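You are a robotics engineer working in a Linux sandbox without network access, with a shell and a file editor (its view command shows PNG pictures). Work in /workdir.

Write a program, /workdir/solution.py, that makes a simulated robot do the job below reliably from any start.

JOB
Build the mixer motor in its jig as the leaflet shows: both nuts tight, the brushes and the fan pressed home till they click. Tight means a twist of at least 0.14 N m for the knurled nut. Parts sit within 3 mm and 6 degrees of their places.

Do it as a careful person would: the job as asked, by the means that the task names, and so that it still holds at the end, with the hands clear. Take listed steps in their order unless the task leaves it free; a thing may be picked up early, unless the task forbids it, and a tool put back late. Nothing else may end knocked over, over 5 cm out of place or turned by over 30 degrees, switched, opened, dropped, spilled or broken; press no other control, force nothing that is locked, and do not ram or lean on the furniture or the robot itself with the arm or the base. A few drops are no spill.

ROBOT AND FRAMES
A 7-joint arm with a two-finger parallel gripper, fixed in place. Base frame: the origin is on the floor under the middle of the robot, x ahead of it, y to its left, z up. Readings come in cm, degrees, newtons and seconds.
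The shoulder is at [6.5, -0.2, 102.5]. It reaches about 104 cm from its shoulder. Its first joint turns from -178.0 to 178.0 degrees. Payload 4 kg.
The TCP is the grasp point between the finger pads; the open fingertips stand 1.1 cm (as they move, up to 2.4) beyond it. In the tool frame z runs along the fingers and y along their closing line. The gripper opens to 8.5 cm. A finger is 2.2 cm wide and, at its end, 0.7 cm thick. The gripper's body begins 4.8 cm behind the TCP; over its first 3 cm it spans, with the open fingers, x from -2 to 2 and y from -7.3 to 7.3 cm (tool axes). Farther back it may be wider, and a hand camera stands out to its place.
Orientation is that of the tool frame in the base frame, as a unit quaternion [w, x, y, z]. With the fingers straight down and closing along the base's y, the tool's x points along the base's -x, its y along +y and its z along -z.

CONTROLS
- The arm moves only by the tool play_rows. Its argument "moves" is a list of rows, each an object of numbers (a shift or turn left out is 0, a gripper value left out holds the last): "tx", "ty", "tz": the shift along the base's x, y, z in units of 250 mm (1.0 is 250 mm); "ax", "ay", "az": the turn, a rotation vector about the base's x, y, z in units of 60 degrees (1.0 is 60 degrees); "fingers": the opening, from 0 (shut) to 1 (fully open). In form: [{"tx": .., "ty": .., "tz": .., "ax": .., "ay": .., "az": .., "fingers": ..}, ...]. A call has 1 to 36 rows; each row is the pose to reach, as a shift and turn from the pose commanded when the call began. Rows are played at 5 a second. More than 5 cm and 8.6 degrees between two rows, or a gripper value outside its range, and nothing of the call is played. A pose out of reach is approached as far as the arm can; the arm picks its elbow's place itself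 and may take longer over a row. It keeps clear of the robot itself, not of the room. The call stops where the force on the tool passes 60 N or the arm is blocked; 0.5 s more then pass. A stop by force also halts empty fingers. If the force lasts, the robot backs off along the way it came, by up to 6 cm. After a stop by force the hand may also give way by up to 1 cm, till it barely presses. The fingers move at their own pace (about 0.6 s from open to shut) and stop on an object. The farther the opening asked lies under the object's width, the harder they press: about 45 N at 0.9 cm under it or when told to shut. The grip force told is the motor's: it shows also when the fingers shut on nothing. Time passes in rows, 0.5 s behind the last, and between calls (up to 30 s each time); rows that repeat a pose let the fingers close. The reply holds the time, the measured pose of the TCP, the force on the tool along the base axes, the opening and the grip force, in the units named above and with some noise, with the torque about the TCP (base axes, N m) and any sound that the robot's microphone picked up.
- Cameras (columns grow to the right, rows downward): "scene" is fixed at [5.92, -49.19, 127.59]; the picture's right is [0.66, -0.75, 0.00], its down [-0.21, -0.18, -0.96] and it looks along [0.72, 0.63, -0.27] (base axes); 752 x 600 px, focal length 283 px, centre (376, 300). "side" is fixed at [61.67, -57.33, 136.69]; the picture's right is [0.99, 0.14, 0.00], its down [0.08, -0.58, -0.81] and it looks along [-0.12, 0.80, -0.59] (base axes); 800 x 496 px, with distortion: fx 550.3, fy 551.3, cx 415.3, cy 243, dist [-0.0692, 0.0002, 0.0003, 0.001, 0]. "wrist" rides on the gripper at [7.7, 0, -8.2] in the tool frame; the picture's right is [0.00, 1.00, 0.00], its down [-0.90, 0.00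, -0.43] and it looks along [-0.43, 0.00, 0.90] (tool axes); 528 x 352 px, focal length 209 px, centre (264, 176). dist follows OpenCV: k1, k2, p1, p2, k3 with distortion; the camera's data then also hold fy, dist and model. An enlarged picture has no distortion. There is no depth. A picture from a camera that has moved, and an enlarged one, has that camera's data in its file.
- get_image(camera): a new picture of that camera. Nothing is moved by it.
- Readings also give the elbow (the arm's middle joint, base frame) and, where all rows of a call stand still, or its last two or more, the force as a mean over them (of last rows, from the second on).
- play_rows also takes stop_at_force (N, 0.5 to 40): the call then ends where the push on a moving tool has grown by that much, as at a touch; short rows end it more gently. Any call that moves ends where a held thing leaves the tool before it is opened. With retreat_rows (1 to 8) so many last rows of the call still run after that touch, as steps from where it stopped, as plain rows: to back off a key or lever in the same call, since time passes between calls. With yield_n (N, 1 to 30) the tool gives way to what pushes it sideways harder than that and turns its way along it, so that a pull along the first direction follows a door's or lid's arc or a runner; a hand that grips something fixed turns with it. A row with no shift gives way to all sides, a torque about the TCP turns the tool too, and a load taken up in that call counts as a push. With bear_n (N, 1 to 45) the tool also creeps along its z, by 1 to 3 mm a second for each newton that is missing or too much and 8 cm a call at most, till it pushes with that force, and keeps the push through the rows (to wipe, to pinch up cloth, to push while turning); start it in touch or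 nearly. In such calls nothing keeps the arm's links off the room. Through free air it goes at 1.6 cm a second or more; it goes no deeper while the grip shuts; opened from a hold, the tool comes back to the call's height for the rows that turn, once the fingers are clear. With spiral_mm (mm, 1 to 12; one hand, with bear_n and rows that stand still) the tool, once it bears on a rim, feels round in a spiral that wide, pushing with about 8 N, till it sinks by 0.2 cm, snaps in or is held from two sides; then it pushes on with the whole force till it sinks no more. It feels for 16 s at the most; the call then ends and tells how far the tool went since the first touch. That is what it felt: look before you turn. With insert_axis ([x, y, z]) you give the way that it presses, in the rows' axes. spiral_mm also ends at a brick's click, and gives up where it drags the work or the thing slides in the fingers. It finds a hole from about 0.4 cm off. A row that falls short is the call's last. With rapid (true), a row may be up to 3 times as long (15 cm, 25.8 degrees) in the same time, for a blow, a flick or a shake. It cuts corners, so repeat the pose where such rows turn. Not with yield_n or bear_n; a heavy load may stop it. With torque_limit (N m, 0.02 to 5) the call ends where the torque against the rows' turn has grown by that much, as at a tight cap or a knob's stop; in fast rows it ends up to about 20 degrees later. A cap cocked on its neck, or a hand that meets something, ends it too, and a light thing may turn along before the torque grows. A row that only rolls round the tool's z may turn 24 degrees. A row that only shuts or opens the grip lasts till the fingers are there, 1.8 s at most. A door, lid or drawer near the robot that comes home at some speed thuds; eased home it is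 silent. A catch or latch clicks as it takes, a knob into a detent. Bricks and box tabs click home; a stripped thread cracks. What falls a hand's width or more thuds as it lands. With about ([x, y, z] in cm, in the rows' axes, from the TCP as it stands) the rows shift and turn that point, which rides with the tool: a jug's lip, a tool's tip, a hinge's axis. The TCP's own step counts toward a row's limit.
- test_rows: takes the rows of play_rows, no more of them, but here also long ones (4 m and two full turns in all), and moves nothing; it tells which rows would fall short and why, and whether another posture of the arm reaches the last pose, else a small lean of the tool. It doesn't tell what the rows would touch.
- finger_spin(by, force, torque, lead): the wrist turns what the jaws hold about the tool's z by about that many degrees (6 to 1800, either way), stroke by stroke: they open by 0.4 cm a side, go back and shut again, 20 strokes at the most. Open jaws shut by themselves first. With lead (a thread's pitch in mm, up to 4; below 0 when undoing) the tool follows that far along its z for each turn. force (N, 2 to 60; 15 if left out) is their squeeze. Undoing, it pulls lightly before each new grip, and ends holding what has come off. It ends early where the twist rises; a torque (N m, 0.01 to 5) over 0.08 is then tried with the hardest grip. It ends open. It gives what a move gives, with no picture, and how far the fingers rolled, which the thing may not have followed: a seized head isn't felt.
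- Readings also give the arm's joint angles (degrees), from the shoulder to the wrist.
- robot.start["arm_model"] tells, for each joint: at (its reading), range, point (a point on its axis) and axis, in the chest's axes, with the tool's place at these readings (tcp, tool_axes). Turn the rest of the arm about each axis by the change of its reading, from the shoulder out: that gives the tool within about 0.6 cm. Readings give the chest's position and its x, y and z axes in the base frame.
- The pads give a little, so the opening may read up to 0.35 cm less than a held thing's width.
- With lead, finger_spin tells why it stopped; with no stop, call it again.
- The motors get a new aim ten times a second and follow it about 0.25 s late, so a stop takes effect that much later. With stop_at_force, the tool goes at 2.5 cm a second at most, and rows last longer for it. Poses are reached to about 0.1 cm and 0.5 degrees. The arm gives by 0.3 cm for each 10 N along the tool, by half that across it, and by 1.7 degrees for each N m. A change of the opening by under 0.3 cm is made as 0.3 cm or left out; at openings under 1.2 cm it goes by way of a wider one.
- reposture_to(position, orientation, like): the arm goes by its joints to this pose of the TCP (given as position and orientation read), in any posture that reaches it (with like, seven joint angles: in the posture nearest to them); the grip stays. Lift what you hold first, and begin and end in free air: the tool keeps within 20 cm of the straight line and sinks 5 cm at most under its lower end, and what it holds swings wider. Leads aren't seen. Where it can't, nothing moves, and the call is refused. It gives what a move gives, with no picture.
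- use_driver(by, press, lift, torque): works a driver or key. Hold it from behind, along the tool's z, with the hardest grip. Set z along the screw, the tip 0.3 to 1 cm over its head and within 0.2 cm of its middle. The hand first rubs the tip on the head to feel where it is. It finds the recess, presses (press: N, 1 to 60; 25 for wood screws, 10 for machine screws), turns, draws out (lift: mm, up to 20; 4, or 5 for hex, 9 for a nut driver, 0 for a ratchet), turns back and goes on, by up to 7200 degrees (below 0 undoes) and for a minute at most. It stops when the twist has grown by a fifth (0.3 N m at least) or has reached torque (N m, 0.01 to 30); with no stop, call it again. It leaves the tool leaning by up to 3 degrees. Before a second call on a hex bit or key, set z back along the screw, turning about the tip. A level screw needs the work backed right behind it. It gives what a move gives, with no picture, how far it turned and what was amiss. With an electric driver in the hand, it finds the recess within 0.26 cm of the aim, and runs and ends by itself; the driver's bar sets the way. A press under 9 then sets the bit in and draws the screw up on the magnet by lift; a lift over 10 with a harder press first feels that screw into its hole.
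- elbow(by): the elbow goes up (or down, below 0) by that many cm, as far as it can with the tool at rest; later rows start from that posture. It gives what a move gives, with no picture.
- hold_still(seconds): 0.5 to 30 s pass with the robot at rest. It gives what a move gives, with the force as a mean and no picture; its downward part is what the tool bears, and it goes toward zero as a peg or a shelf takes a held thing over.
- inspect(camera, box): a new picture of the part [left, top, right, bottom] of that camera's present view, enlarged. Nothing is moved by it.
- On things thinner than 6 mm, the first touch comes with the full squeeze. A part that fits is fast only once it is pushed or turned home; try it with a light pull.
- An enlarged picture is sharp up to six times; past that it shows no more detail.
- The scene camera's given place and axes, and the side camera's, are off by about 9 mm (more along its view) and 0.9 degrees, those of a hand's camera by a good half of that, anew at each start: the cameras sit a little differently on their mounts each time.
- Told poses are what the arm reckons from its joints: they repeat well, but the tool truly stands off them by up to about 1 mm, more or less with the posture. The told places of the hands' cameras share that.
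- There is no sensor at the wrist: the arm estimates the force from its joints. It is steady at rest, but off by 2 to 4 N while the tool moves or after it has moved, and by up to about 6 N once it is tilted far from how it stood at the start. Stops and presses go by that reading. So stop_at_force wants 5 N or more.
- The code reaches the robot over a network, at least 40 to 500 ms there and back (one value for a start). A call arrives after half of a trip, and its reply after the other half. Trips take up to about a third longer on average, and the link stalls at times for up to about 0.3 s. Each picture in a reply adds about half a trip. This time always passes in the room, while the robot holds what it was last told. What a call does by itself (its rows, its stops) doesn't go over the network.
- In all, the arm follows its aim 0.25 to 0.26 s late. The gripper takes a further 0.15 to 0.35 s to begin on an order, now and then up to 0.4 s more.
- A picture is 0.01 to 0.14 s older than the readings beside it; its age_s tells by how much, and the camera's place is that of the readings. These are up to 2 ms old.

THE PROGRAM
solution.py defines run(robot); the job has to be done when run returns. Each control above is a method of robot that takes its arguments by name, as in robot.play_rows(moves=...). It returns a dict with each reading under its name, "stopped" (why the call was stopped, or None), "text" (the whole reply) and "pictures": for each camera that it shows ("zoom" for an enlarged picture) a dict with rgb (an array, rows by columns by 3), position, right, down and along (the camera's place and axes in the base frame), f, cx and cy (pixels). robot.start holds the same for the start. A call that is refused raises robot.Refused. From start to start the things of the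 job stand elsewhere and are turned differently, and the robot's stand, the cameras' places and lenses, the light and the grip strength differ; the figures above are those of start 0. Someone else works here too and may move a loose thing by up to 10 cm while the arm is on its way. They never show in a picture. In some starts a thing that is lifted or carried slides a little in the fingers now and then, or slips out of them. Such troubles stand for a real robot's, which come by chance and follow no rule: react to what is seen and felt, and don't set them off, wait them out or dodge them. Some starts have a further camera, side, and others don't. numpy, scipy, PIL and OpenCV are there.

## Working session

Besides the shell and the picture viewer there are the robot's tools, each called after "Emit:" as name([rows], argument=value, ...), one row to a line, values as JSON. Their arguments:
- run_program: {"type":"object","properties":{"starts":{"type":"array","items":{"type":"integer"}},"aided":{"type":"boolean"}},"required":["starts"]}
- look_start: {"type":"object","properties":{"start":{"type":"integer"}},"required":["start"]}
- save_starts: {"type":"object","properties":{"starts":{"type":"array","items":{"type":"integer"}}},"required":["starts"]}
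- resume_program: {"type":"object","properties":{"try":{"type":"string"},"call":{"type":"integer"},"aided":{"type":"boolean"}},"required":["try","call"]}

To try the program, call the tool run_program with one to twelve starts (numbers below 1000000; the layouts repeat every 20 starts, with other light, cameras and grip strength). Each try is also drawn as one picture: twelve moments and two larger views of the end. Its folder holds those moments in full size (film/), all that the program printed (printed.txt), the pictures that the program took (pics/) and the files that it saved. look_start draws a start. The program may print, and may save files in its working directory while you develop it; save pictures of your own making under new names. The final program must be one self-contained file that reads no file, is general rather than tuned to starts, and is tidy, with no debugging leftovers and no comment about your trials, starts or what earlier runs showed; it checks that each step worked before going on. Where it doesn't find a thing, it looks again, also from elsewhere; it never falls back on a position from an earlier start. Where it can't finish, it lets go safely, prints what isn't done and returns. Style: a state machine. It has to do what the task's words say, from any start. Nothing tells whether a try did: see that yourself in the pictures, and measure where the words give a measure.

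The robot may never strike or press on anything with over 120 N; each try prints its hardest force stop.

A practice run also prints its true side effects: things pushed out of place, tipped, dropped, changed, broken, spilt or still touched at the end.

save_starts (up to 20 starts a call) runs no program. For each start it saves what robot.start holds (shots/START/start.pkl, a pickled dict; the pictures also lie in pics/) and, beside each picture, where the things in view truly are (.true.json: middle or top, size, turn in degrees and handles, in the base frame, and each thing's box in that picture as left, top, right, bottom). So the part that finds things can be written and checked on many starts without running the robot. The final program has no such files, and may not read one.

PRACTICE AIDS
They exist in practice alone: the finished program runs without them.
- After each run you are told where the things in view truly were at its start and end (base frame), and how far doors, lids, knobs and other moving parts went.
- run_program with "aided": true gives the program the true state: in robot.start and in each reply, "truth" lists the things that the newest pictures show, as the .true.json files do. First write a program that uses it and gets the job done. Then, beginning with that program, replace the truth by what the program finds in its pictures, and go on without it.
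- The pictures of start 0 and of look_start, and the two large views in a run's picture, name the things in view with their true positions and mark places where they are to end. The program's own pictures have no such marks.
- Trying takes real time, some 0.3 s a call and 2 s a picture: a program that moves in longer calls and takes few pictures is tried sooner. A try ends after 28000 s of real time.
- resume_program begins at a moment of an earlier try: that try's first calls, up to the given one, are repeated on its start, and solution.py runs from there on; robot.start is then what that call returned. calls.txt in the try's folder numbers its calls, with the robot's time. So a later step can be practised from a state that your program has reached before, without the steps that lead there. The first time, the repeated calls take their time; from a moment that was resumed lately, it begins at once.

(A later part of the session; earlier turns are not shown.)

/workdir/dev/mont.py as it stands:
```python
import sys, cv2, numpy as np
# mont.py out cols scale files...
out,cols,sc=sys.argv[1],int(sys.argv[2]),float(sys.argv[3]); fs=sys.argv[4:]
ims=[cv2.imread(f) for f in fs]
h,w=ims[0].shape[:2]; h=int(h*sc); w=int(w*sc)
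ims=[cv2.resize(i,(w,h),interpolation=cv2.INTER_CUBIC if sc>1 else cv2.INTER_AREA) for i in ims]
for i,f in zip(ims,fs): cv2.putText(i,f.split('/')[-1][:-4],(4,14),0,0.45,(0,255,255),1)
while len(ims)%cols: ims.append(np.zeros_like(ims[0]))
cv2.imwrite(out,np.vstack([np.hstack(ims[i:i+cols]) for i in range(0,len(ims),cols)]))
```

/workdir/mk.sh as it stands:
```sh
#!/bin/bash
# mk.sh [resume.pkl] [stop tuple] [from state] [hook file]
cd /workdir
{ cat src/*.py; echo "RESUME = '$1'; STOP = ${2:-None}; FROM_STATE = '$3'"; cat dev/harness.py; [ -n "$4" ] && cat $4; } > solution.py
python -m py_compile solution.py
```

```bash
cd /workdir && sed -i "s/^ORDER = globals().get('ORDER', \[[^]]*\])/ORDER = globals().get('ORDER', [3, 3, 3, 3])/" dev/h_drop2.py && head -3 dev/h_drop2.py && ./mk.sh "" None "" dev/h_drop2.py && sed -n 290,365p src/80_job.py && cat src/70_hand.py
```

```text
# drop parts again and again, and recover them; nothing is assembled
import random
ORDER = globals().get('ORDER', [3, 3, 3, 3]); T = {'k': 0, 'dropped': False}
        arm.go(arm.tool @ shift(z=-4.5), 0.8)
        if placed is None:
            raise Trouble(f"the {thing.kind} had to be put back", "choose")
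        if topples(thing.kind, placed):
            self.bench.things.remove(thing)
            return "survey"
        return "choose"

    # -- fitting a part

    @property
    def home(self):
        """The part's place in the motor, as the hand camera last had it."""
        return self.bias @ self.frame @ self.placing.home

    @property
    def way(self):
        return self.frame[:3, :3] @ self.step.way

    def goal(self, short):
        """The tool's pose with the held part this far short of home."""
        return pose(-self.way * short) @ self.home @ self.hold

    def shortfall(self):
        placed = self.arm.tool @ inv(self.hold) if self.held else self.part.pose
        return float((self.home[:3, 3] - placed[:3, 3]) @ self.way)

    def bring(self):
        """Settle how the part, as it lies in the fingers now, is to go in, and carry it to the motor."""
        self.check_hold()
        if self.unsure:
            raise Trouble(f"the {self.step.kind} has slid too far in the fingers")
        placing = best_placing(self.arm, self.room(), self.step, self.frame, self.hold, self.grasp.grip.width)
        if placing.home is None:
            raise Trouble(f"the {self.step.kind} can't be fitted as it is held")
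        self.bias, self.placing = np.eye(4), placing
        note("placing", cost=placing.cost, drop=placing.drop, polar=self.arm.polar(self.goal(0)))
        self.arm.heard, self.fast, self.mends = [], self.step.kind not in MENDS, 0
        self.travel(self.goal(self.step.lead + self.step.hover))
        self.entering = True
        return "aim"

    def anchor(self, view, point, reach=9.0, kinds=None):
        """How the motor's parts round this point stand off their recorded places, as this view has them."""
        def moved(x):
            return pose(point) @ twist(x) @ pose(-point)

        sights = []
        for thing in [self.jig] + self.done:
            if kinds is None or thing.kind in kinds:
                near = thing.solid.within(lambda p, q=carry(inv(thing.pose), point): np.linalg.norm(p - q, axis=1) < reach)
                sights.append((view, near, lambda x, at=thing.pose: moved(x) @ at, self.bench.screens(point, thing)))
        x, share = align(sights, (0.1, 0.1, 0.04, 0.05, 0.05, 0.3), 0.35)
        note("anchor", x=x, share=share, show=([view], [(s[1], s[2](x)) for s in sights]))
        return moved(x)

    def backed_off(self):
        """The tool's pose with the part drawn straight back to where it is aimed from."""
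        return pose(-self.way * max(0.0, self.step.lead + self.step.hover - self.shortfall())) @ self.arm.tool

    def heed_slide(self, least):
        if self.check_hold(least=least) or self.unsure:
            self.arm.go(self.backed_off(), 0.5)
            raise Trouble(f"the {self.step.kind} has slid in the fingers", "bring")

    def aim(self):
        """Look at the part and its place together, and line them up."""
        arm, step = self.arm, self.step
        self.heed_slide(0)
        entry = carry(self.frame @ self.placing.home, (0, 0, 0)) - self.way * step.lead
        around = entry + step.guide[0] * np.array([(a, b, 0) for a in (-0.6, 0.6) for b in (-0.6, 0.6)] + [(0, 0, -0.8)])
        self.bias = self.anchor(arm.look_at(around, 0.5), entry, *step.guide)
        self.line_up()
        if step.kind == "brush":
            return "plug"
        self.heed_slide(1)


# ---------------------------------------------------------------- the hand at work

SQUEEZE = {"air baffle": 0.6, "fan": 0.9}       # how far under a thing's width the fingers are told to go, if not 1 cm


def fit_in_hand(view, thing, grip, guess, screens, spread, usual):
    """The pose of a held thing, and the share of its contour found.

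    One picture tells distances poorly, so the plainest account that fits is taken: the thing lies within
    `spread` of the guess; or, with less than the `usual` share there, it has sunk and turned, or slid any way.
    """
    axes, pivot = view.tool[:3, :3], (*grip.at, (grip.z0 + grip.z1) / 2)
    span = np.arange(-20, 21) * 0.11
    offsets = np.array([(x, 0, z) for x in span for z in span]) @ axes.T
    doubts = 0.06 * np.hypot(offsets[:, 0], offsets[:, 1]) + np.where(offsets[:, 2] > 0, 0.06, -0.02) * offsets[:, 2]

    def placing(x):
        """For a shift, then turns about the closing line, the thing's axis and the tool's x."""
        return nudged(guess, np.r_[x[:3], rotvec(turn(axes[:, 1], x[3]) @ turn(guess[:3, 2], x[4]) @ turn(axes[:, 0], x[5]))], pivot)

    def scan(pitches, rolls):
        turns = [np.array([0, 0, 0, pitch, roll, 0.0]) for pitch in pitches for roll in rolls]
        scores = np.array([sweep(thing.solid, placing(x), offsets, [view], 0.11, screens) - doubts for x in turns])
        best, offset = np.unravel_index(scores.argmax(), scores.shape)
        return np.r_[offsets[offset], turns[best][3:]]

    def fit(start, sigma, margin):
        x, share = align([(view, thing.solid, placing, screens)], (*sigma, 0.4), 0.3, start)
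        return share - margin, placing(x), share

    near = fit(None, (*spread, 1), 0)
    if near[0] > 0.92 * usual:
        return near[1:]
    step = float(np.clip(18 / thing.solid.size, 2.0, 8))
    slid = scan(np.arange(-round(45 / step), round(45 / step) + 1) * step, [0])
    if thing.kind not in ROUND:
        slid = scan([slid[3]], np.arange(-5, 6) * 2.5)
        slid = scan(slid[3] + np.arange(-3, 4) * step, [slid[4]])
    fits = [near, fit(slid, (0.04, 0.04, 2, 20, 6), 0.06), fit(slid, (2, 2, 2, 20, 6), 0.16)]
    note("hand fit", shares=[found[2] for found in fits])
    return max(fits, key=lambda found: found[0])[1:]


class Worker:
    """Looking, carrying and gripping, with a record of the bench and of what the hand holds."""

    def __init__(self, robot):
        self.arm, self.bench = Arm(robot), None
        self.held = self.grasp = self.hold = self.origin = None
        self.unsure, self.shares = False, []

    def room(self, *ignored):
        load = carry(inv(self.hold), self.held.solid.skin[::2]) if self.held else None
        return Room(self.bench, self.held, *ignored, load=load)

    # -- moving

    def approach(self, goal, opening=None):
        """Follow a free way toward the goal. Returns whether the tool got there."""
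        arm = self.arm
        for _ in range(4):
            path = route(arm, self.room(), goal, opening or arm.opening, 2.5 if self.held else 4.0)
            if arm.play(path or [goal], opening) or not arm.shied:
                break
        if arm.stopped and not arm.shied:
            raise Trouble("the arm was stopped on its way")
        if 1.0 < apart(arm.tool, goal) < 4.0:
            arm.go(goal, 2.0)
        return apart(arm.tool, goal) < 1.0 and np.linalg.norm(rotvec(goal @ inv(arm.tool))) < 5

    def rise(self, anew=False):
        """Go up into the free air, and take the arm's usual posture there if it has lost it, or `anew`."""
        arm = self.arm
        bearing, roll = arm.here()[[0, 5]]
        if arm.joints[5] < 0 and abs(arm.joints[4]) > 60:       # a mirrored wrist has its range on the other side
            roll = min(roll, -60) if arm.joints[6] > 0 else max(roll, 60)
        arrived = self.approach(arm.from_polar([bearing, 45, arm.shoulder[2] + 8, 0, 0, np.clip(roll, -140, 140)]))
        if (anew or arm.twisted or not arrived) and arm.tool[2, 3] > arm.shoulder[2]:
            arm.reposture()

    def travel(self, goal, opening=None):
        """Go there past everything. The fingers narrow at the start of the way, but widen at its end."""
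        arm = self.arm
        narrow = opening if opening is not None and opening < arm.opening else None
        if arm.twisted or not self.approach(goal, narrow):
            self.rise(anew=True)
            if not self.approach(goal, narrow):
                raise Trouble("the arm fell short")
        if opening is not None and opening > arm.opening + 0.3:
            arm.set_fingers(opening)

    def edge_on(self, goal, pace, force=7):
        """Go straight on toward the goal until the tool is really held up. Returns whether it got there."""
        arm = self.arm
        for _ in range(8):
            before = apart(arm.tool, goal)
            if arm.go(goal, pace, stop_at_force=force):
                return True
            if before - apart(arm.tool, goal) < 0.07:
                break
        return False

    # -- looking

    def viewpoints(self, point, distance):
        """Poses from which the hand camera has this point before it, clear of the fingers."""
        arm = self.arm
        bearing = arm.polar(pose(point))[0]
        ray = unit(arm.eye.mount[:3, :3] @ (0, -0.1, 1))
        for lean in (0, -15, -30, -45, 15):
            for roll in range(-140, 141, 35):
                rotation = arm.from_polar([bearing, 1, 0, 0, lean, roll])[:3, :3]
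                yield pose(point - rotation @ (arm.eye.mount[:3, 3] + ray * distance), rotation), abs(lean) / 60

    def view_of(self, thing, earlier, margin):
        """Go where the thing shows well, from a new side, and take its picture."""
        arm, room = self.arm, self.room()
        points = carry(thing.pose, thing.solid.contours(carry(inv(thing.pose), thing.centre + 30 * Z))[:, :3])
        middle, size = (points.min(0) + points.max(0)) / 2, np.linalg.norm(np.ptp(points, axis=0)) / 2
        screens, ranked, roll = self.bench.screens(middle, thing), [], arm.here()[5]
        for extra in (0, 4, 8, 14):
            for tool, cost in self.viewpoints(middle, 12.4 + 1.3 * (size + margin) + extra):
                sight = carry(tool, arm.eye.mount[:3, 3]) - middle
                cost += extra / 10 + strain(arm, tool) + apart(tool, arm.tool) / 60 + abs(arm.polar(tool)[5] - roll) / 250
                cost += sum(max(0, 42 - between(sight, view.camera[:3, 3] - middle)) / 14 for view in earlier)
                cost += max(0, between(sight, Z) - 35) / 15
                ranked.append((cost, tool))
        best_cost, best = math.inf, None
        for cost, tool in sorted(ranked, key=lambda pair: pair[0]):
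            if cost < best_cost and room.gap(tool, FULL_OPEN) > 2.5:
                hidden = np.zeros(len(points[::8]), bool)
                for solid, at in screens:
                    hidden |= solid.hides(carry(inv(at), points[::8] + 0.1 * Z), carry(inv(at) @ tool, arm.eye.mount[:3, 3]))
                if cost + 4 * hidden.mean() < best_cost:
                    best_cost, best = cost + 4 * hidden.mean(), tool
        if best is None:
            raise Trouble(f"there is no place from which to see the {thing.kind}")
        self.travel(best, FULL_OPEN)
        return arm.look_at(points, margin)

    def views_of(self, thing, margin=2.0):
        first = self.view_of(thing, [], margin)
        return [first, self.view_of(thing, [first], margin)]

    # -- gripping

    def take(self, thing, grasp):
        """Pick the thing up, after a last look at it from close by; after a miss, a little lower."""
        arm, opening = self.arm, open_wide(grasp.grip)
        thing.tried.append(thing.pose @ grasp.hold)
        self.travel(thing.pose @ grasp.hold @ shift(z=-4.5), opening)
        view = arm.look_at(thing.skin[::10], 0.8)
        screens = self.bench.screens(thing.centre, thing)
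        placed, share = refine(thing.solid, thing.pose, [view], (0.15, 0.15, 0.02, 0.2, 0.2, 0.5), 0.3, screens)
        note("pre-grasp", thing, placed, share, [view])
        if share < 0.33:
            raise Trouble(f"the {thing.kind} is no longer there")
        thing.pose = placed
        goal = shift(z=-0.07 * (thing.misses % 3)) @ thing.pose @ grasp.hold
        if not self.edge_on(goal, 0.4):
            thing.misses = 0
            arm.go(arm.tool @ shift(z=-4), 1.0)
            raise Trouble(f"the fingers met something at the {thing.kind}")
        for _ in range(3):
            if apart(goal, arm.tool) > 0.06:
                arm.go(goal, 0.5)
        arm.set_fingers(max(0.0, grasp.grip.width - SQUEEZE.get(thing.kind, 1.0)))
        note("closed", width=arm.opening, want=grasp.grip.width, force=arm.force, err=arm.tool[:3, 3] - goal[:3, 3])
        if not -0.5 < arm.opening - grasp.grip.width < 0.25:
            arm.set_fingers(opening)
            arm.go(arm.tool @ shift(z=-4), 1.0)
            thing.misses += 1
            raise Trouble(f"the fingers missed the {thing.kind}")
        hold = inv(thing.pose) @ arm.tool
        hold = hold @ shift(y=carry(inv(hold), (*grasp.grip.at, grasp.grip.z1))[1])
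        self.held, self.grasp, self.hold, self.shares = thing, grasp, hold, [0.4]
        arm.gripping = True
        self.check_hold((0.08, 0.08, 0.015, 0.3))
        self.origin = arm.tool
        arm.go(shift(z=4) @ arm.tool, 0.7)

    def check_hold(self, spread=None, least=0.0):
        """See how the thing lies in the fingers, and record that if it has moved by `least`. Returns whether it has slid."""
        arm, thing, before = self.arm, self.held, self.hold
        notable = 0.1 + 0.025 * thing.solid.size
        if spread is None:      # seen from right above, a small thing hardly shows its height
            sight = arm.tool[:3, :3] @ (arm.eye.mount[:3, 3] - carry(inv(self.hold), thing.solid.middle))
            spread = (0.03, 0.03, 0.3 if thing.solid.size > 3 else 0.02 + 0.28 * ramp(between(sight, Z), 15, 32), 2.0)
        for _ in range(2):
            view = arm.look_at(carry(arm.tool @ inv(self.hold), thing.solid.skin[::10]), 1.0)
            guess = view.tool @ inv(self.hold)
            screens = self.bench.screens(guess[:3, 3], thing)
            placed, share = fit_in_hand(view, thing, self.grasp.grip, guess, screens, spread, max(self.shares))
            self.shares.append(share)
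            moved = farthest(thing.solid, guess, placed)
            note("in hand", thing, placed, share, [view], by=moved, slid=(inv(view.tool) @ placed @ self.hold)[:3, 3], turn=rotvec(inv(view.tool) @ placed @ self.hold))
            if share > 0.3 and moved > least * notable:
                self.hold = inv(placed) @ view.tool
            if moved < 0.6:
                break
        thing.pose = arm.tool @ inv(self.hold)
        swung = between(self.hold[2, :3], self.grasp.hold[2, :3]) > (4 if thing.kind == "armature" else 20)
        pinch = (*self.grasp.grip.at, self.grasp.grip.z1)
        self.unsure = share < 0.3 or swung or math.dist(carry(inv(self.hold), pinch), carry(inv(self.grasp.hold), pinch)) > 1.0
        note("SLID", when=self.unsure or farthest(thing.solid, inv(before), inv(self.hold)) > notable, kind=thing.kind, by=farthest(thing.solid, inv(before), inv(self.hold)), unsure=self.unsure)
        return farthest(thing.solid, inv(before), inv(self.hold)) > notable

    def let_go(self):
        arm, thing, width = self.arm, self.held, self.grasp.grip.width
        thing.pose, arm.gripping = arm.tool @ inv(self.hold), False
        self.held = self.grasp = self.hold = None
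        arm.set_fingers(min(FULL_OPEN, width + 0.8))
```

Emit:
run_program(starts=[240,243,248,251], aided=true)

```text
start 240: the program ran to its end; ended at 1080 s after 595 calls; force stops 0; side effects: mix field on the floor; picture: runs/059_start240/film.png
truly, at the start (base frame, cm): lower bracket middle [65.4, 28.6, 80.3], turned -40.0 degrees; sealed bearing middle [48.6, 6.5, 73.7], turned -92.0 degrees; mixer armature middle [45.2, 65.8, 73.8], turned 61.0 degrees; air baffle middle [43.6, 53.8, 72.8], turned 18.0 degrees; field coil middle [53.5, 39.3, 75.6], turned -100.0 degrees; upper bracket middle [41.6, 28.5, 73.7], turned -44.0 degrees; sealed bearing middle [48.4, 0.5, 73.7], turned -92.0 degrees; spacer sleeve middle [65.8, 19.4, 74.1], turned -167.0 degrees; spacer sleeve middle [57.8, 27.0, 74.1], turned -179.0 degrees; knurled nut middle [77.9, -7.8, 72.8], turned -47.0 degrees; carbon brush middle [65.5, 6.0, 72.7], turned -93.0 degrees; knurled nut middle [48.3, -12.9, 72.8], turned 24.0 degrees; carbon brush middle [62.4, -4.5, 72.7], turned -75.0 degrees; cooling fan middle [57.1, -10.6, 72.8], turned 50.0 degrees; parts board middle [44.9, 0.6, 73.0], turned -92.0 degrees; leaflet middle [85.3, 25.1, 85.3], turned -91.0 degrees
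truly, at the end (base frame, cm): lower bracket middle [65.4, 28.6, 80.3], turned -40.0 degrees; sealed bearing middle [48.6, 6.5, 73.7], turned -92.0 degrees; mixer armature middle [45.2, 65.8, 73.8], turned 61.0 degrees; air baffle middle [43.6, 53.8, 72.8], turned 18.0 degrees; field coil middle [6.7, 75.6, 3.6], turned -20.0 degrees; upper bracket middle [41.6, 28.5, 73.7], turned -44.0 degrees; sealed bearing middle [48.4, 0.5, 73.7], turned -92.0 degrees; spacer sleeve middle [65.8, 19.4, 74.1], turned -167.0 degrees; spacer sleeve middle [57.8, 27.0, 74.1], turned -179.0 degrees; knurled nut middle [77.9, -7.8, 72.8], turned -47.0 degrees; carbon brush middle [65.5, 6.0, 72.7], turned -93.0 degrees; knurled nut middle [48.3, -12.9, 72.8], turned 24.0 degrees; carbon brush middle [62.4, -4.5, 72.7], turned -75.0 degrees; cooling fan middle [57.1, -10.6, 72.8], turned 50.0 degrees
done 0 None no field coil is to be found

start 243: the program ran to its end; ended at 1759 s after 953 calls; force stops 0; side effects: none; picture: runs/059_start243/film.png
truly, at the start (base frame, cm): lower bracket middle [20.1, 60.5, 80.3], turned -160.0 degrees; sealed bearing middle [46.5, 38.8, 73.7], turned -45.0 degrees; mixer armature middle [37.5, 59.9, 73.8], turned 75.0 degrees; air baffle middle [5.9, 68.6, 72.8], turned -45.0 degrees; field coil middle [43.4, 67.3, 75.6], turned 142.0 degrees; upper bracket middle [42.4, 52.0, 73.7], turned -149.0 degrees; sealed bearing middle [50.8, 34.5, 73.7], turned -45.0 degrees; spacer sleeve middle [19.5, 50.3, 74.1], turned -149.0 degrees; spacer sleeve middle [33.4, 36.5, 74.1], turned -144.0 degrees; knurled nut middle [24.2, 49.5, 72.8], turned -159.0 degrees; carbon brush middle [59.4, 37.2, 72.7], turned -50.0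 degrees; knurled nut middle [62.6, 46.0, 72.8], turned -173.0 degrees; carbon brush middle [66.2, 43.6, 72.7], turned -30.0 degrees; cooling fan middle [56.3, 18.0, 72.8], turned -105.0 degrees; drilled block middle [18.2, 74.8, 73.2], turned -45.0 degrees; parts board middle [48.3, 32.1, 73.0], turned -45.0 degrees
truly, at the end (base frame, cm): lower bracket middle [20.1, 60.5, 80.3], turned -160.0 degrees; sealed bearing middle [46.5, 38.8, 73.7], turned -45.0 degrees; mixer armature middle [41.1, 74.5, 73.8], turned -136.0 degrees; air baffle middle [5.9, 68.6, 72.8], turned -45.0 degrees; field coil middle [53.6, 45.9, 75.6], turned -150.0 degrees; upper bracket middle [68.1, 22.5, 73.7], turned -150.0 degrees; sealed bearing middle [50.8, 34.5, 73.7], turned -45.0 degrees; spacer sleeve middle [19.5, 50.3, 74.1], turned -149.0 degrees; spacer sleeve middle [33.4, 36.5, 74.1], turned -144.0 degrees; knurled nut middle [24.2, 49.5, 72.8], turned -159.0 degrees; carbon brush middle [59.4, 37.2, 72.7], turned -50.0 degrees; knurled nut middle [63.4, 44.9, 72.8], turned 100.0 degrees; carbon brush middle [66.2, 43.6, 72.7], turned -30.0 degrees; cooling fan middle [56.3, 18.0, 72.8], turned -105.0 degrees; parts board middle [48.3, 32.1, 73.0], turned -45.0 degrees
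done 0 None dropped

start 248: the program ran to its end; ended at 2366 s after 1186 calls; force stops 0; side effects: mix baffle on the floor; picture: runs/059_start248/film.png
truly, at the start (base frame, cm): lower bracket middle [67.3, 32.7, 80.3], turned 66.0 degrees; sealed bearing middle [54.2, 25.2, 73.7], turned -42.0 degrees; mixer armature middle [31.3, 41.8, 73.8], turned 136.0 degrees; air baffle middle [23.4, 46.7, 72.8], turned 72.0 degrees; field coil middle [38.5, 57.3, 75.6], turned -97.0 degrees; upper bracket middle [58.9, 45.0, 73.7], turned 142.0 degrees; sealed bearing middle [58.6, 21.2, 73.7], turned -42.0 degrees; spacer sleeve middle [64.7, 5.1, 74.1], turned 125.0 degrees; spacer sleeve middle [33.1, 29.8, 74.1], turned 123.0 degrees; knurled nut middle [51.4, 39.6, 72.8], turned -162.0 degrees; carbon brush middle [67.1, 23.1, 72.7], turned -45.0 degrees; knurled nut middle [39.3, 24.4, 72.8], turned -134.0 degrees; carbon brush middle [73.3, 28.0, 72.7], turned -22.0 degrees; cooling fan middle [76.2, 22.5, 72.8], turned -168.0 degrees; drilled block middle [25.3, 60.7, 73.2], turned -45.0 degrees
truly, at the end (base frame, cm): lower bracket middle [63.3, 33.0, 80.3], turned 120.0 degrees; sealed bearing middle [54.2, 25.2, 73.7], turned -42.0 degrees; mixer armature middle [33.3, 40.7, 73.8], turned 153.0 degrees; air baffle middle [24.9, 15.7, 0.8], turned -137.0 degrees; field coil middle [23.5, 61.1, 78.0], turned -116.0 degrees; upper bracket middle [58.9, 45.0, 73.7], turned 142.0 degrees; sealed bearing middle [58.6, 21.2, 73.7], turned -42.0 degrees; spacer sleeve middle [64.7, 5.1, 74.1], turned 125.0 degrees; spacer sleeve middle [33.1, 29.8, 74.1], turned 123.0 degrees; knurled nut middle [51.7, 39.3, 72.8], turned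 -158.0 degrees; carbon brush middle [67.1, 23.1, 72.7], turned -45.0 degrees; knurled nut middle [39.3, 24.4, 72.8], turned -134.0 degrees; carbon brush middle [73.3, 28.0, 72.7], turned -22.0 degrees; cooling fan middle [76.2, 22.5, 72.8], turned -168.0 degrees
done 0 None no field coil is to be found

start 251: the program ran to its end; ended at 1381 s after 606 calls; force stops 0; side effects: mix stand was pushed out of place; mix field was dropped, not set down; picture: runs/059_start251/film.png
truly, at the start (base frame, cm): lower bracket middle [28.4, 53.2, 80.3], turned -149.0 degrees; sealed bearing middle [48.5, 30.3, 73.7], turned -41.0 degrees; mixer armature middle [47.1, 51.6, 73.8], turned 153.0 degrees; air baffle middle [4.5, 70.6, 72.8], turned -91.0 degrees; field coil middle [19.7, 47.1, 75.6], turned -41.0 degrees; upper bracket middle [38.5, 61.3, 73.7], turned 65.0 degrees; sealed bearing middle [53.1, 26.4, 73.7], turned -41.0 degrees; spacer sleeve middle [38.0, 28.1, 74.1], turned -22.0 degrees; spacer sleeve middle [47.1, 41.1, 74.1], turned -113.0 degrees; knurled nut middle [40.6, 51.6, 72.8], turned 11.0 degrees; carbon brush middle [54.9, 42.1, 72.7], turned -44.0 degrees; knurled nut middle [62.1, 45.7, 72.8], turned -96.0 degrees; carbon brush middle [64.7, 35.9, 72.7], turned -48.0 degrees; cooling fan middle [67.1, 17.9, 72.8], turned 120.0 degrees; drilled block middle [18.2, 67.7, 73.2], turned -45.0 degrees
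truly, at the end (base frame, cm): lower bracket middle [28.9, 52.7, 80.3], turned -146.0 degrees; sealed bearing middle [48.1, 29.9, 73.7], turned -41.0 degrees; mixer armature middle [47.1, 51.6, 73.8], turned 153.0 degrees; air baffle middle [-2.5, 74.8, 72.8], turned -89.0 degrees; field coil middle [71.7, 6.9, 75.6], turned 0.0 degrees; upper bracket middle [38.5, 61.3, 73.7], turned 65.0 degrees; sealed bearing middle [52.6, 25.9, 73.7], turned -41.0 degrees; spacer sleeve middle [38.0, 28.1, 74.1], turned -22.0 degrees; spacer sleeve middle [47.1, 41.1, 74.1], turned -113.0 degrees; knurled nut middle [40.6, 51.6, 72.8], turned 11.0 degrees; carbon brush middle [54.9, 42.1, 72.7], turned -44.0 degrees; knurled nut middle [62.1, 45.7, 72.8], turned -96.0 degrees; carbon brush middle [64.7, 35.9, 72.7], turned -48.0 degrees; cooling fan middle [67.1, 17.9, 72.8], turned 120.0 degrees; parts board middle [50.3, 23.2, 73.0], turned -41.0 degrees
done 0 None dropped
```

```bash
cd /workdir && for s in 240 243 248 251; do echo == $s; grep -h "RESULT\|TRUTH\|LIES\|TROUBLE\|grasp kind\|SLID\|set down" runs/059_start$s/log.txt | cut -c1-170; done
```

```text
== 240
[84] grasp kind=field coil staging=False pitch=0 hold=[0.  0.  5.7] polar=[39.51 61.69 77.7   0.   -0.   41.57]
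[93] TROUBLE in pick: the part slipped out of the fingers 
[152] grasp kind=field coil staging=False pitch=0 hold=[0.  0.  5.7] polar=[39.58 61.76 77.7  -0.    0.   42.9 ]
[167] LIES [([42.5, 40.5, 74.8], 90)]
[167] TROUBLE in bring: dropped 
[224] grasp kind=field coil staging=True pitch=40 hold=[-0.   -1.65  8.19] polar=[ 52.78  54.6   76.4  -49.94   2.47  87.16]
[234] SLID kind=field coil by=0.00 unsure=True
[234] set down back=True at=[39.07 43.62 76.62] polar=[ 52.82  54.76  76.62 -49.74   1.96  88.03]
[235] TROUBLE in set_down: the part slipped out of the fingers 
[298] grasp kind=field coil staging=True pitch=40 hold=[-0.   -1.64  8.18] polar=[ 57.81  55.24  76.4  -49.64   5.99  83.12]
[308] SLID kind=field coil by=0.00 unsure=True
[308] set down back=True at=[35.36 46.95 76.55] polar=[ 57.97  55.39  76.55 -49.39   5.71  84.24]
[310] SLID kind=field coil by=0.00 unsure=True
[312] TROUBLE in set_down: the field coil had to be put back 
[318] TROUBLE in choose: the field coil is not where it was seen 
[486] TROUBLE in choose: the field coil is not where it was seen 
[591] RESULT field coil FAIL troubles 6 searches 9 [([42.5, 40.5, 74.8], 90)] no field coil is to be found
[594] TRUTH [([6.7, 75.6, 3.6], 180)]
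== 243
[84] grasp kind=upper bracket staging=True pitch=10 hold=[0.61 0.   2.7 ] polar=[ 54.77  63.98  74.7   -4.29  -9.03 -25.39]
[94] grasp kind=upper bracket staging=True pitch=10 hold=[0.61 0.   2.7 ] polar=[ 54.79  63.99  74.7   -4.13  -9.11 -24.41]
[102] set down back=False at=[68.62 22.85 74.75] polar=[ 20.04  66.65  74.75   1.96 -10.16   9.79]
[116] grasp kind=field coil staging=False pitch=20 hold=[-0.18  0.18  5.76] polar=[ 60.85  76.76  77.76  11.81 -16.14  36.19]
[131] LIES [([43.0, 53.0, 74.8], 90)]
[131] TROUBLE in bring: dropped 
[196] grasp kind=field coil staging=True pitch=40 hold=[0.   1.65 8.2 ] polar=[  51.17   63.47   76.4    48.74  -11.15 -102.89]
[205] SLID kind=field coil by=0.87 unsure=True
[205] set down back=True at=[45.97 49.4  76.63] polar=[  51.02   63.53   76.63   48.46  -11.12 -102.91]
[207] SLID kind=field coil by=0.00 unsure=True
[209] TROUBLE in set_down: the field coil had to be put back 
[217] TROUBLE in choose: the field coil is not where it was seen 
[275] grasp kind=field coil staging=True pitch=40 hold=[0.   1.65 8.2 ] polar=[ 48.26  64.12  76.4   49.99   1.12 -88.72]
[280] grasp kind=field coil staging=True pitch=40 hold=[0.   1.65 8.2 ] polar=[ 48.26  64.12  76.4   49.99   1.12 -88.72]
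[290] SLID kind=field coil by=0.00 unsure=True
[290] set down back=True at=[48.96 47.79 76.58] polar=[ 48.05  64.25  76.58  49.47   1.55 -88.11]
[292] SLID kind=field coil by=0.00 unsure=True
[294] TROUBLE in set_down: the field coil had to be put back 
[302] grasp kind=field coil staging=True pitch=70 hold=[ 1.06 -0.61  5.49] polar=[ 57.06  63.53  76.09 -36.45 -11.58 174.94]
[305] TROUBLE in pick: the field coil is no longer there 
[313] TROUBLE in choose: the field coil is not where it was seen 
[375] grasp kind=field coil staging=True pitch=60 hold=[-0.9   0.52  5.65] polar=[  47.     63.44   75.8    17.02  -35.64 -108.92]
[380] grasp kind=field coil staging=True pitch=60 hold=[-0.9   0.52  5.65] polar=[  47.     63.44   75.8    17.02  -35.64 -108.92]
[388] set down back=False at=[52.62 45.27 77.71] polar=[ 44.16  64.96  77.71 -14.15 -58.97 -13.76]
[389] TROUBLE in set_down: the part slipped out of the fingers 
[452] grasp kind=field coil staging=False pitch=0 hold=[0.  0.  5.7] polar=[44.96 65.83 77.7  -0.   -0.    7.23]
[461] RESULT field coil ok troubles 7 searches 5 [([43.0, 53.0, 74.8], 90)] 
[467] LIES [([49.4, 52.8, 74.8], 90)]
[467] TROUBLE in bring: dropped 
[532] grasp kind=field coil staging=True pitch=-30 hold=[0.21 0.21 5.58] polar=[ 49.42  67.03  75.16  49.17 -35.63  40.29]
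[540] set down back=False at=[53.67 45.58 77.69] polar=[ 43.71  65.94  77.69  29.64   0.83 -88.62]
[542] SLID kind=field coil by=0.30 unsure=False
[542] set down back=False at=[53.66 45.59 77.59] polar=[ 43.73  65.94  77.59  27.58   1.59 -87.25]
[556] grasp kind=field coil staging=False pitch=0 hold=[0.  0.  5.7] polar=[43.88 65.95 77.7   0.   -0.   47.56]
[566] RESULT field coil ok troubles 1 searches 2 [([49.4, 52.8, 74.8], 90)] 
[572] LIES [([42.4, 53.6, 74.8], 90)]
[572] TROUBLE in bring: dropped 
[637] grasp kind=field coil staging=True pitch=40 hold=[0.   1.65 8.2 ] polar=[ 51.87  64.67  76.4   50.     0.48 -89.45]
[647] SLID kind=field coil by=0.00 unsure=True
[647] set down back=True at=[46.15 50.81 76.61] polar=[ 51.69  64.74  76.61  49.84   0.47 -89.  ]
[649] SLID kind=field coil by=0.00 unsure=True
[651] TROUBLE in set_down: the field coil had to be put back 
[659] grasp kind=field coil staging=True pitch=-30 hold=[ 0.21 -0.21  5.58] polar=[ 58.78  64.03  75.6  -17.5  -54.93  -9.88]
[661] TROUBLE in pick: the field coil is no longer there 
[669] TROUBLE in choose: the field coil is not where it was seen 
[728] grasp kind=field coil staging=True pitch=80 hold=[0.   0.58 7.85] polar=[  48.35   62.97   75.33    9.66   -2.58 -104.96]
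[739] set down back=False at=[52.95 45.86 79.86] polar=[ 44.33  65.61  79.86 -56.2  -56.92 -44.61]
[754] grasp kind=field coil staging=False pitch=0 hold=[0.  0.  5.7] polar=[43.86 66.06 77.7   0.   -0.   45.62]
[763] TROUBLE in pick: the part slipped out of the fingers 
[824] grasp kind=field coil staging=False pitch=0 hold=[0.  0.  5.7] polar=[44.   66.12 77.7  -0.    0.   51.28]
[833] RESULT field coil ok troubles 5 searches 4 [([42.4, 53.6, 74.8], 90)] 
[839] LIES [([62.9, 50.1, 74.9], 90)]
[839] TROUBLE in bring: dropped 
[904] grasp kind=field coil staging=True pitch=-30 hold=[-0.21 -0.21  5.58] polar=[ 42.51  74.39  75.24 -37.48 -46.91 -58.74]
[909] grasp kind=field coil staging=True pitch=-30 hold=[-0.21 -0.21  5.58] polar=[ 42.51  74.39  75.24 -37.48 -46.91 -58.74]
[919] set down back=False at=[53.79 45.55 77.63] polar=[ 43.63  66.    77.63  28.97   1.1  -87.56]
[933] grasp kind=field coil staging=False pitch=0 hold=[0.  0.  5.7] polar=[43.81 66.07 77.7   0.   -0.   46.7 ]
[941] RESULT field coil ok troubles 1 searches 2 [([62.9, 50.1, 74.9], 90)] 
[942] set down back=False at=[53.53 45.82 77.78] polar=[ 43.95  66.01  77.78  -0.07   0.02 -13.86]
== 248
[88] grasp kind=field coil staging=False pitch=0 hold=[0.  0.  5.7] polar=[60.42 65.82 77.7   0.    0.   22.66]
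[101] LIES [([47.1, 41.5, 74.8], 90)]
[101] TROUBLE in bring: dropped 
[171] grasp kind=field coil staging=True pitch=40 hold=[-0.   -1.65  8.2 ] polar=[ 49.87  58.64  76.4  -49.75   4.94  84.33]
[179] SLID kind=field coil by=0.00 unsure=True
[179] set down back=True at=[43.89 44.91 76.59] polar=[ 49.84  58.77  76.59 -49.81   5.05  83.87]
[181] SLID kind=field coil by=0.00 unsure=True
[183] TROUBLE in set_down: the field coil had to be put back 
[191] grasp kind=field coil staging=True pitch=80 hold=[0.   0.58 7.85] polar=[ 45.34  63.11  75.29 -17.23  10.26  -0.12]
[193] TROUBLE in pick: the field coil is no longer there 
[201] TROUBLE in choose: the field coil is not where it was seen 
[268] grasp kind=field coil staging=True pitch=40 hold=[0.   1.65 8.2 ] polar=[ 48.31  58.9   76.4   49.99   0.91 -88.96]
[279] SLID kind=field coil by=0.00 unsure=True
[279] set down back=True at=[45.31 43.94 76.6 ] polar=[ 48.18  58.97  76.6   49.78   1.06 -88.81]
[281] SLID kind=field coil by=0.00 unsure=True
[283] TROUBLE in set_down: the field coil had to be put back 
[291] TROUBLE in choose: the field coil is not where it was seen 
[355] grasp kind=field coil staging=True pitch=60 hold=[-0.9  -0.52  6.11] polar=[ 51.62  60.37  75.8  -38.43  -9.16  57.86]
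[363] set down back=False at=[10.56 64.73 78.15] polar=[ 85.96  64.9   78.15   3.9  -60.41   3.98]
[377] grasp kind=field coil staging=False pitch=0 hold=[0.  0.  5.7] polar=[ 86.11  66.1   77.7   -0.    -0.   -26.67]
[384] RESULT field coil ok troubles 6 searches 4 [([47.1, 41.5, 74.8], 90)] 
[390] LIES [([23.6, 43.2, 74.8], 90)]
[390] TROUBLE in bring: dropped 
[456] grasp kind=field coil staging=True pitch=60 hold=[0.9  0.52 5.65] polar=[ 67.67  48.8   75.8  -14.92  36.57 -23.34]
[467] set down back=False at=[10.59 64.82 77.54] polar=[ 85.94  65.    77.54   4.5  -60.22   4.09]
[481] grasp kind=field coil staging=False pitch=0 hold=[0.  0.  5.7] polar=[ 86.02  66.24  77.7   -0.    -0.   -26.62]
[489] RESULT field coil ok troubles 1 searches 2 [([23.6, 43.2, 74.8], 90)] 
[495] LIES [([14.4, 67.6, 74.8], 90)]
[495] TROUBLE in bring: dropped 
[560] grasp kind=field coil staging=True pitch=80 hold=[-0.   -0.58  7.85] polar=[86.59 68.5  75.33 -9.93  1.16 83.32]
[570] SLID kind=field coil by=3.03 unsure=False
[570] set down back=False at=[11.06 65.16 80.15] polar=[ 85.55  65.37  80.15  34.16 -50.82  34.24]
[571] TROUBLE in set_down: the part slipped out of the fingers 
[633] grasp kind=field coil staging=False pitch=0 hold=[0.  0.  5.7] polar=[85.24 68.31 77.7   0.   -0.   19.  ]
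[641] RESULT field coil ok troubles 2 searches 3 [([14.4, 67.6, 74.8], 90)] 
[647] LIES [([23.5, 61.1, 78.0], 0)]
[647] TROUBLE in bring: dropped 
[712] TROUBLE in plan: there is no way to grasp the field coil 
[720] TROUBLE in plan: there is no way to grasp the field coil 
[782] TROUBLE in plan: there is no way to grasp the field coil 
[789] grasp kind=lower bracket staging=True pitch=0 hold=[-3.9   0.   16.13] polar=[ 26.15  66.4   88.14   0.     0.   -50.87]
[794] grasp kind=lower bracket staging=True pitch=0 hold=[-3.9   0.   16.13] polar=[ 26.05  66.38  88.14  -0.01   0.01 -49.97]
[804] set down back=False at=[65.19 29.64 88.18] polar=[26.61 66.21 88.18  0.08  0.02  3.58]
[821] TROUBLE in plan: there is no way to grasp the field coil 
[885] TROUBLE in plan: there is no way to grasp the field coil 
[892] TROUBLE in plan: there is no way to grasp the field coil 
[1182] RESULT field coil FAIL troubles 7 searches 9 [([23.5, 61.1, 78.0], 0)] no field coil is to be found
[1185] TRUTH [([23.5, 61.1, 78.0], 0)]
== 251
[86] grasp kind=field coil staging=False pitch=-5 hold=[0.93 0.   5.64] polar=[74.77 49.48 77.64 -4.52  2.14 64.64]
[91] grasp kind=field coil staging=False pitch=-5 hold=[0.93 0.   5.64] polar=[74.77 49.48 77.64 -4.52  2.14 64.64]
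[106] LIES [([16.7, 67.3, 75.6], 180)]
[106] TROUBLE in bring: dropped 
[169] grasp kind=field coil staging=False pitch=0 hold=[0.  0.  5.7] polar=[ 80.95  68.13  77.7   -0.     0.   -56.3 ]
[176] RESULT field coil ok troubles 1 searches 2 [([16.7, 67.3, 75.6], 180)] 
[182] LIES [([14.7, 63.1, 74.8], 90)]
[182] TROUBLE in bring: dropped 
[247] TROUBLE in choose: the field coil is not where it was seen 
[309] grasp kind=field coil staging=True pitch=80 hold=[-0.   -0.58  7.85] polar=[85.61 65.66 75.33 -8.83  4.68 62.08]
[318] set down back=False at=[71.15  7.25 79.87] polar=[  6.35  65.55  79.87 -47.99 -64.58 -36.48]
[319] TROUBLE in set_down: the part slipped out of the fingers 
[380] grasp kind=field coil staging=False pitch=0 hold=[0.  0.  5.7] polar=[84.03 64.75 77.7  -0.   -0.    2.73]
[387] RESULT field coil ok troubles 3 searches 4 [([14.7, 63.1, 74.8], 90)] 
[393] LIES [([11.2, 69.2, 74.8], 90)]
[393] TROUBLE in bring: dropped 
[458] grasp kind=field coil staging=True pitch=60 hold=[-0.9  -0.52  5.65] polar=[ 87.47  69.49  75.8  -35.93 -16.4   68.99]
[466] set down back=False at=[70.74  6.4  77.75] polar=[  5.65  65.05  77.75  24.7  -54.59  24.29]
[481] grasp kind=field coil staging=False pitch=0 hold=[0.  0.  5.7] polar=[ 6.12 66.05 77.7  -0.    0.   -6.72]
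[491] RESULT field coil ok troubles 1 searches 2 [([11.2, 69.2, 74.8], 90)] 
[497] LIES [([58.6, 27.9, 76.0], 10)]
[497] TROUBLE in bring: dropped 
[562] grasp kind=field coil staging=True pitch=10 hold=[-0.11  0.    5.69] polar=[28.07 59.81 77.96 -0.14 -0.35 26.37]
[572] set down back=False at=[71.64  6.97 77.77] polar=[ 6.06 66.01 77.77 -1.65 -9.99 -6.31]
[586] grasp kind=field coil staging=False pitch=0 hold=[0.  0.  5.7] polar=[ 6.12 66.15 77.7   0.   -0.   -6.51]
[596] RESULT field coil ok troubles 1 searches 2 [([58.6, 27.9, 76.0], 10)] 
[597] set down back=False at=[71.78  6.96 77.9 ] polar=[ 6.04 66.14 77.9  -0.23 -0.26 -5.81]
```

```bash
cd /workdir && ./lg 059 240 298 320 "" 200; ls runs/059_start240/n03[01]*; python dev/mont.py /tmp/m1.png 3 0.6 $(ls runs/059_start240/n03[01]* | head -9)
```

```text
[298] located field coil share 0.40 at [38.97 43.85 74.76] moved [-0.1 -0.27 0.41] rot [-67.79 166.74 -0.] TRUE [38.9, 43.9, 74.7] tilt 90 flat=False
[298] grasp kind=field coil staging=True pitch=40 hold=[-0. -1.64 8.18] polar=[57.81 55.24 76.4 -49.64 5.99 83.12]
[300] pre-grasp field coil share 0.62 at [39.01 43.99 74.8] moved [0.05 0.14 0.03] rot [-0.19 0.4 0.65] 
[305] closed width=4.95 want=5.00 force=[-1.3 0.9 2.] err=[-0.07 0.11 0.1]
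[306] in hand field coil share 0.51 at [39.11 43.97 74.77] moved [0.1 -0.02 -0.02] rot [0.21 -0.11 -0.03] by=0.08 slid=[-0.04 0.03 0.05] turn=[-0.15 0.01 0.16]
[307] == set_down lower bracket t=469
[308] hand fit shares=[0.19 0.15 0.34]
[308] in hand field coil share 0.19 at [39.23 43.89 78.58] moved [0.12 -0.11 3.78] rot [0.21 -0.22 -0.12] by=0.05 slid=[0.04 -0. 0.03] turn=[0.02 -0.05 0.]
[308] SLID kind=field coil by=0.00 unsure=True
[308] set down back=True at=[35.36 46.95 76.55] polar=[57.97 55.39 76.55 -49.39 5.71 84.24]
[310] hand fit shares=[0.18 0.21 0.22]
[310] in hand field coil share 0.18 at [39.23 43.94 78.45] moved [0.02 0.02 -0.14] rot [-0.23 -0.06 0.] by=0.07 slid=[0.05 0.01 0.04] turn=[0.04 0. -0.05]
[310] SLID kind=field coil by=0.00 unsure=True
[311] HEARD ['heard: thud, thud']
[311] MOVED field coil [3.7, 58.9, 8.0] 112 from (39.1, 44.0, 74.8) tcp [35.47, 46.89, 80.29]
[312] MOVED field coil [6.7, 75.6, 3.6] 180 from (3.7, 58.9, 8.0) tcp [32.77, 49.06, 83.16]
[312] TROUBLE in set_down: the field coil had to be put back 
[312] == choose lower bracket t=479
[318] located field coil share 0.12 at [39.41 46.24 76.36] moved [0.18 2.3 -2.18] rot [60.07 68.2 7.8] TRUE [37.9, 45.2, 76.4] tilt 42 flat=False
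[318] TROUBLE in choose: the field coil is not where it was seen 
[318] == survey lower bracket t=490
runs/059_start240/n0300_pre-grasp.jpg
runs/059_start240/n0306_inhand.jpg
runs/059_start240/n0308_inhand.jpg
runs/059_start240/n0310_inhand.jpg
runs/059_start240/n0318_located.jpg
```

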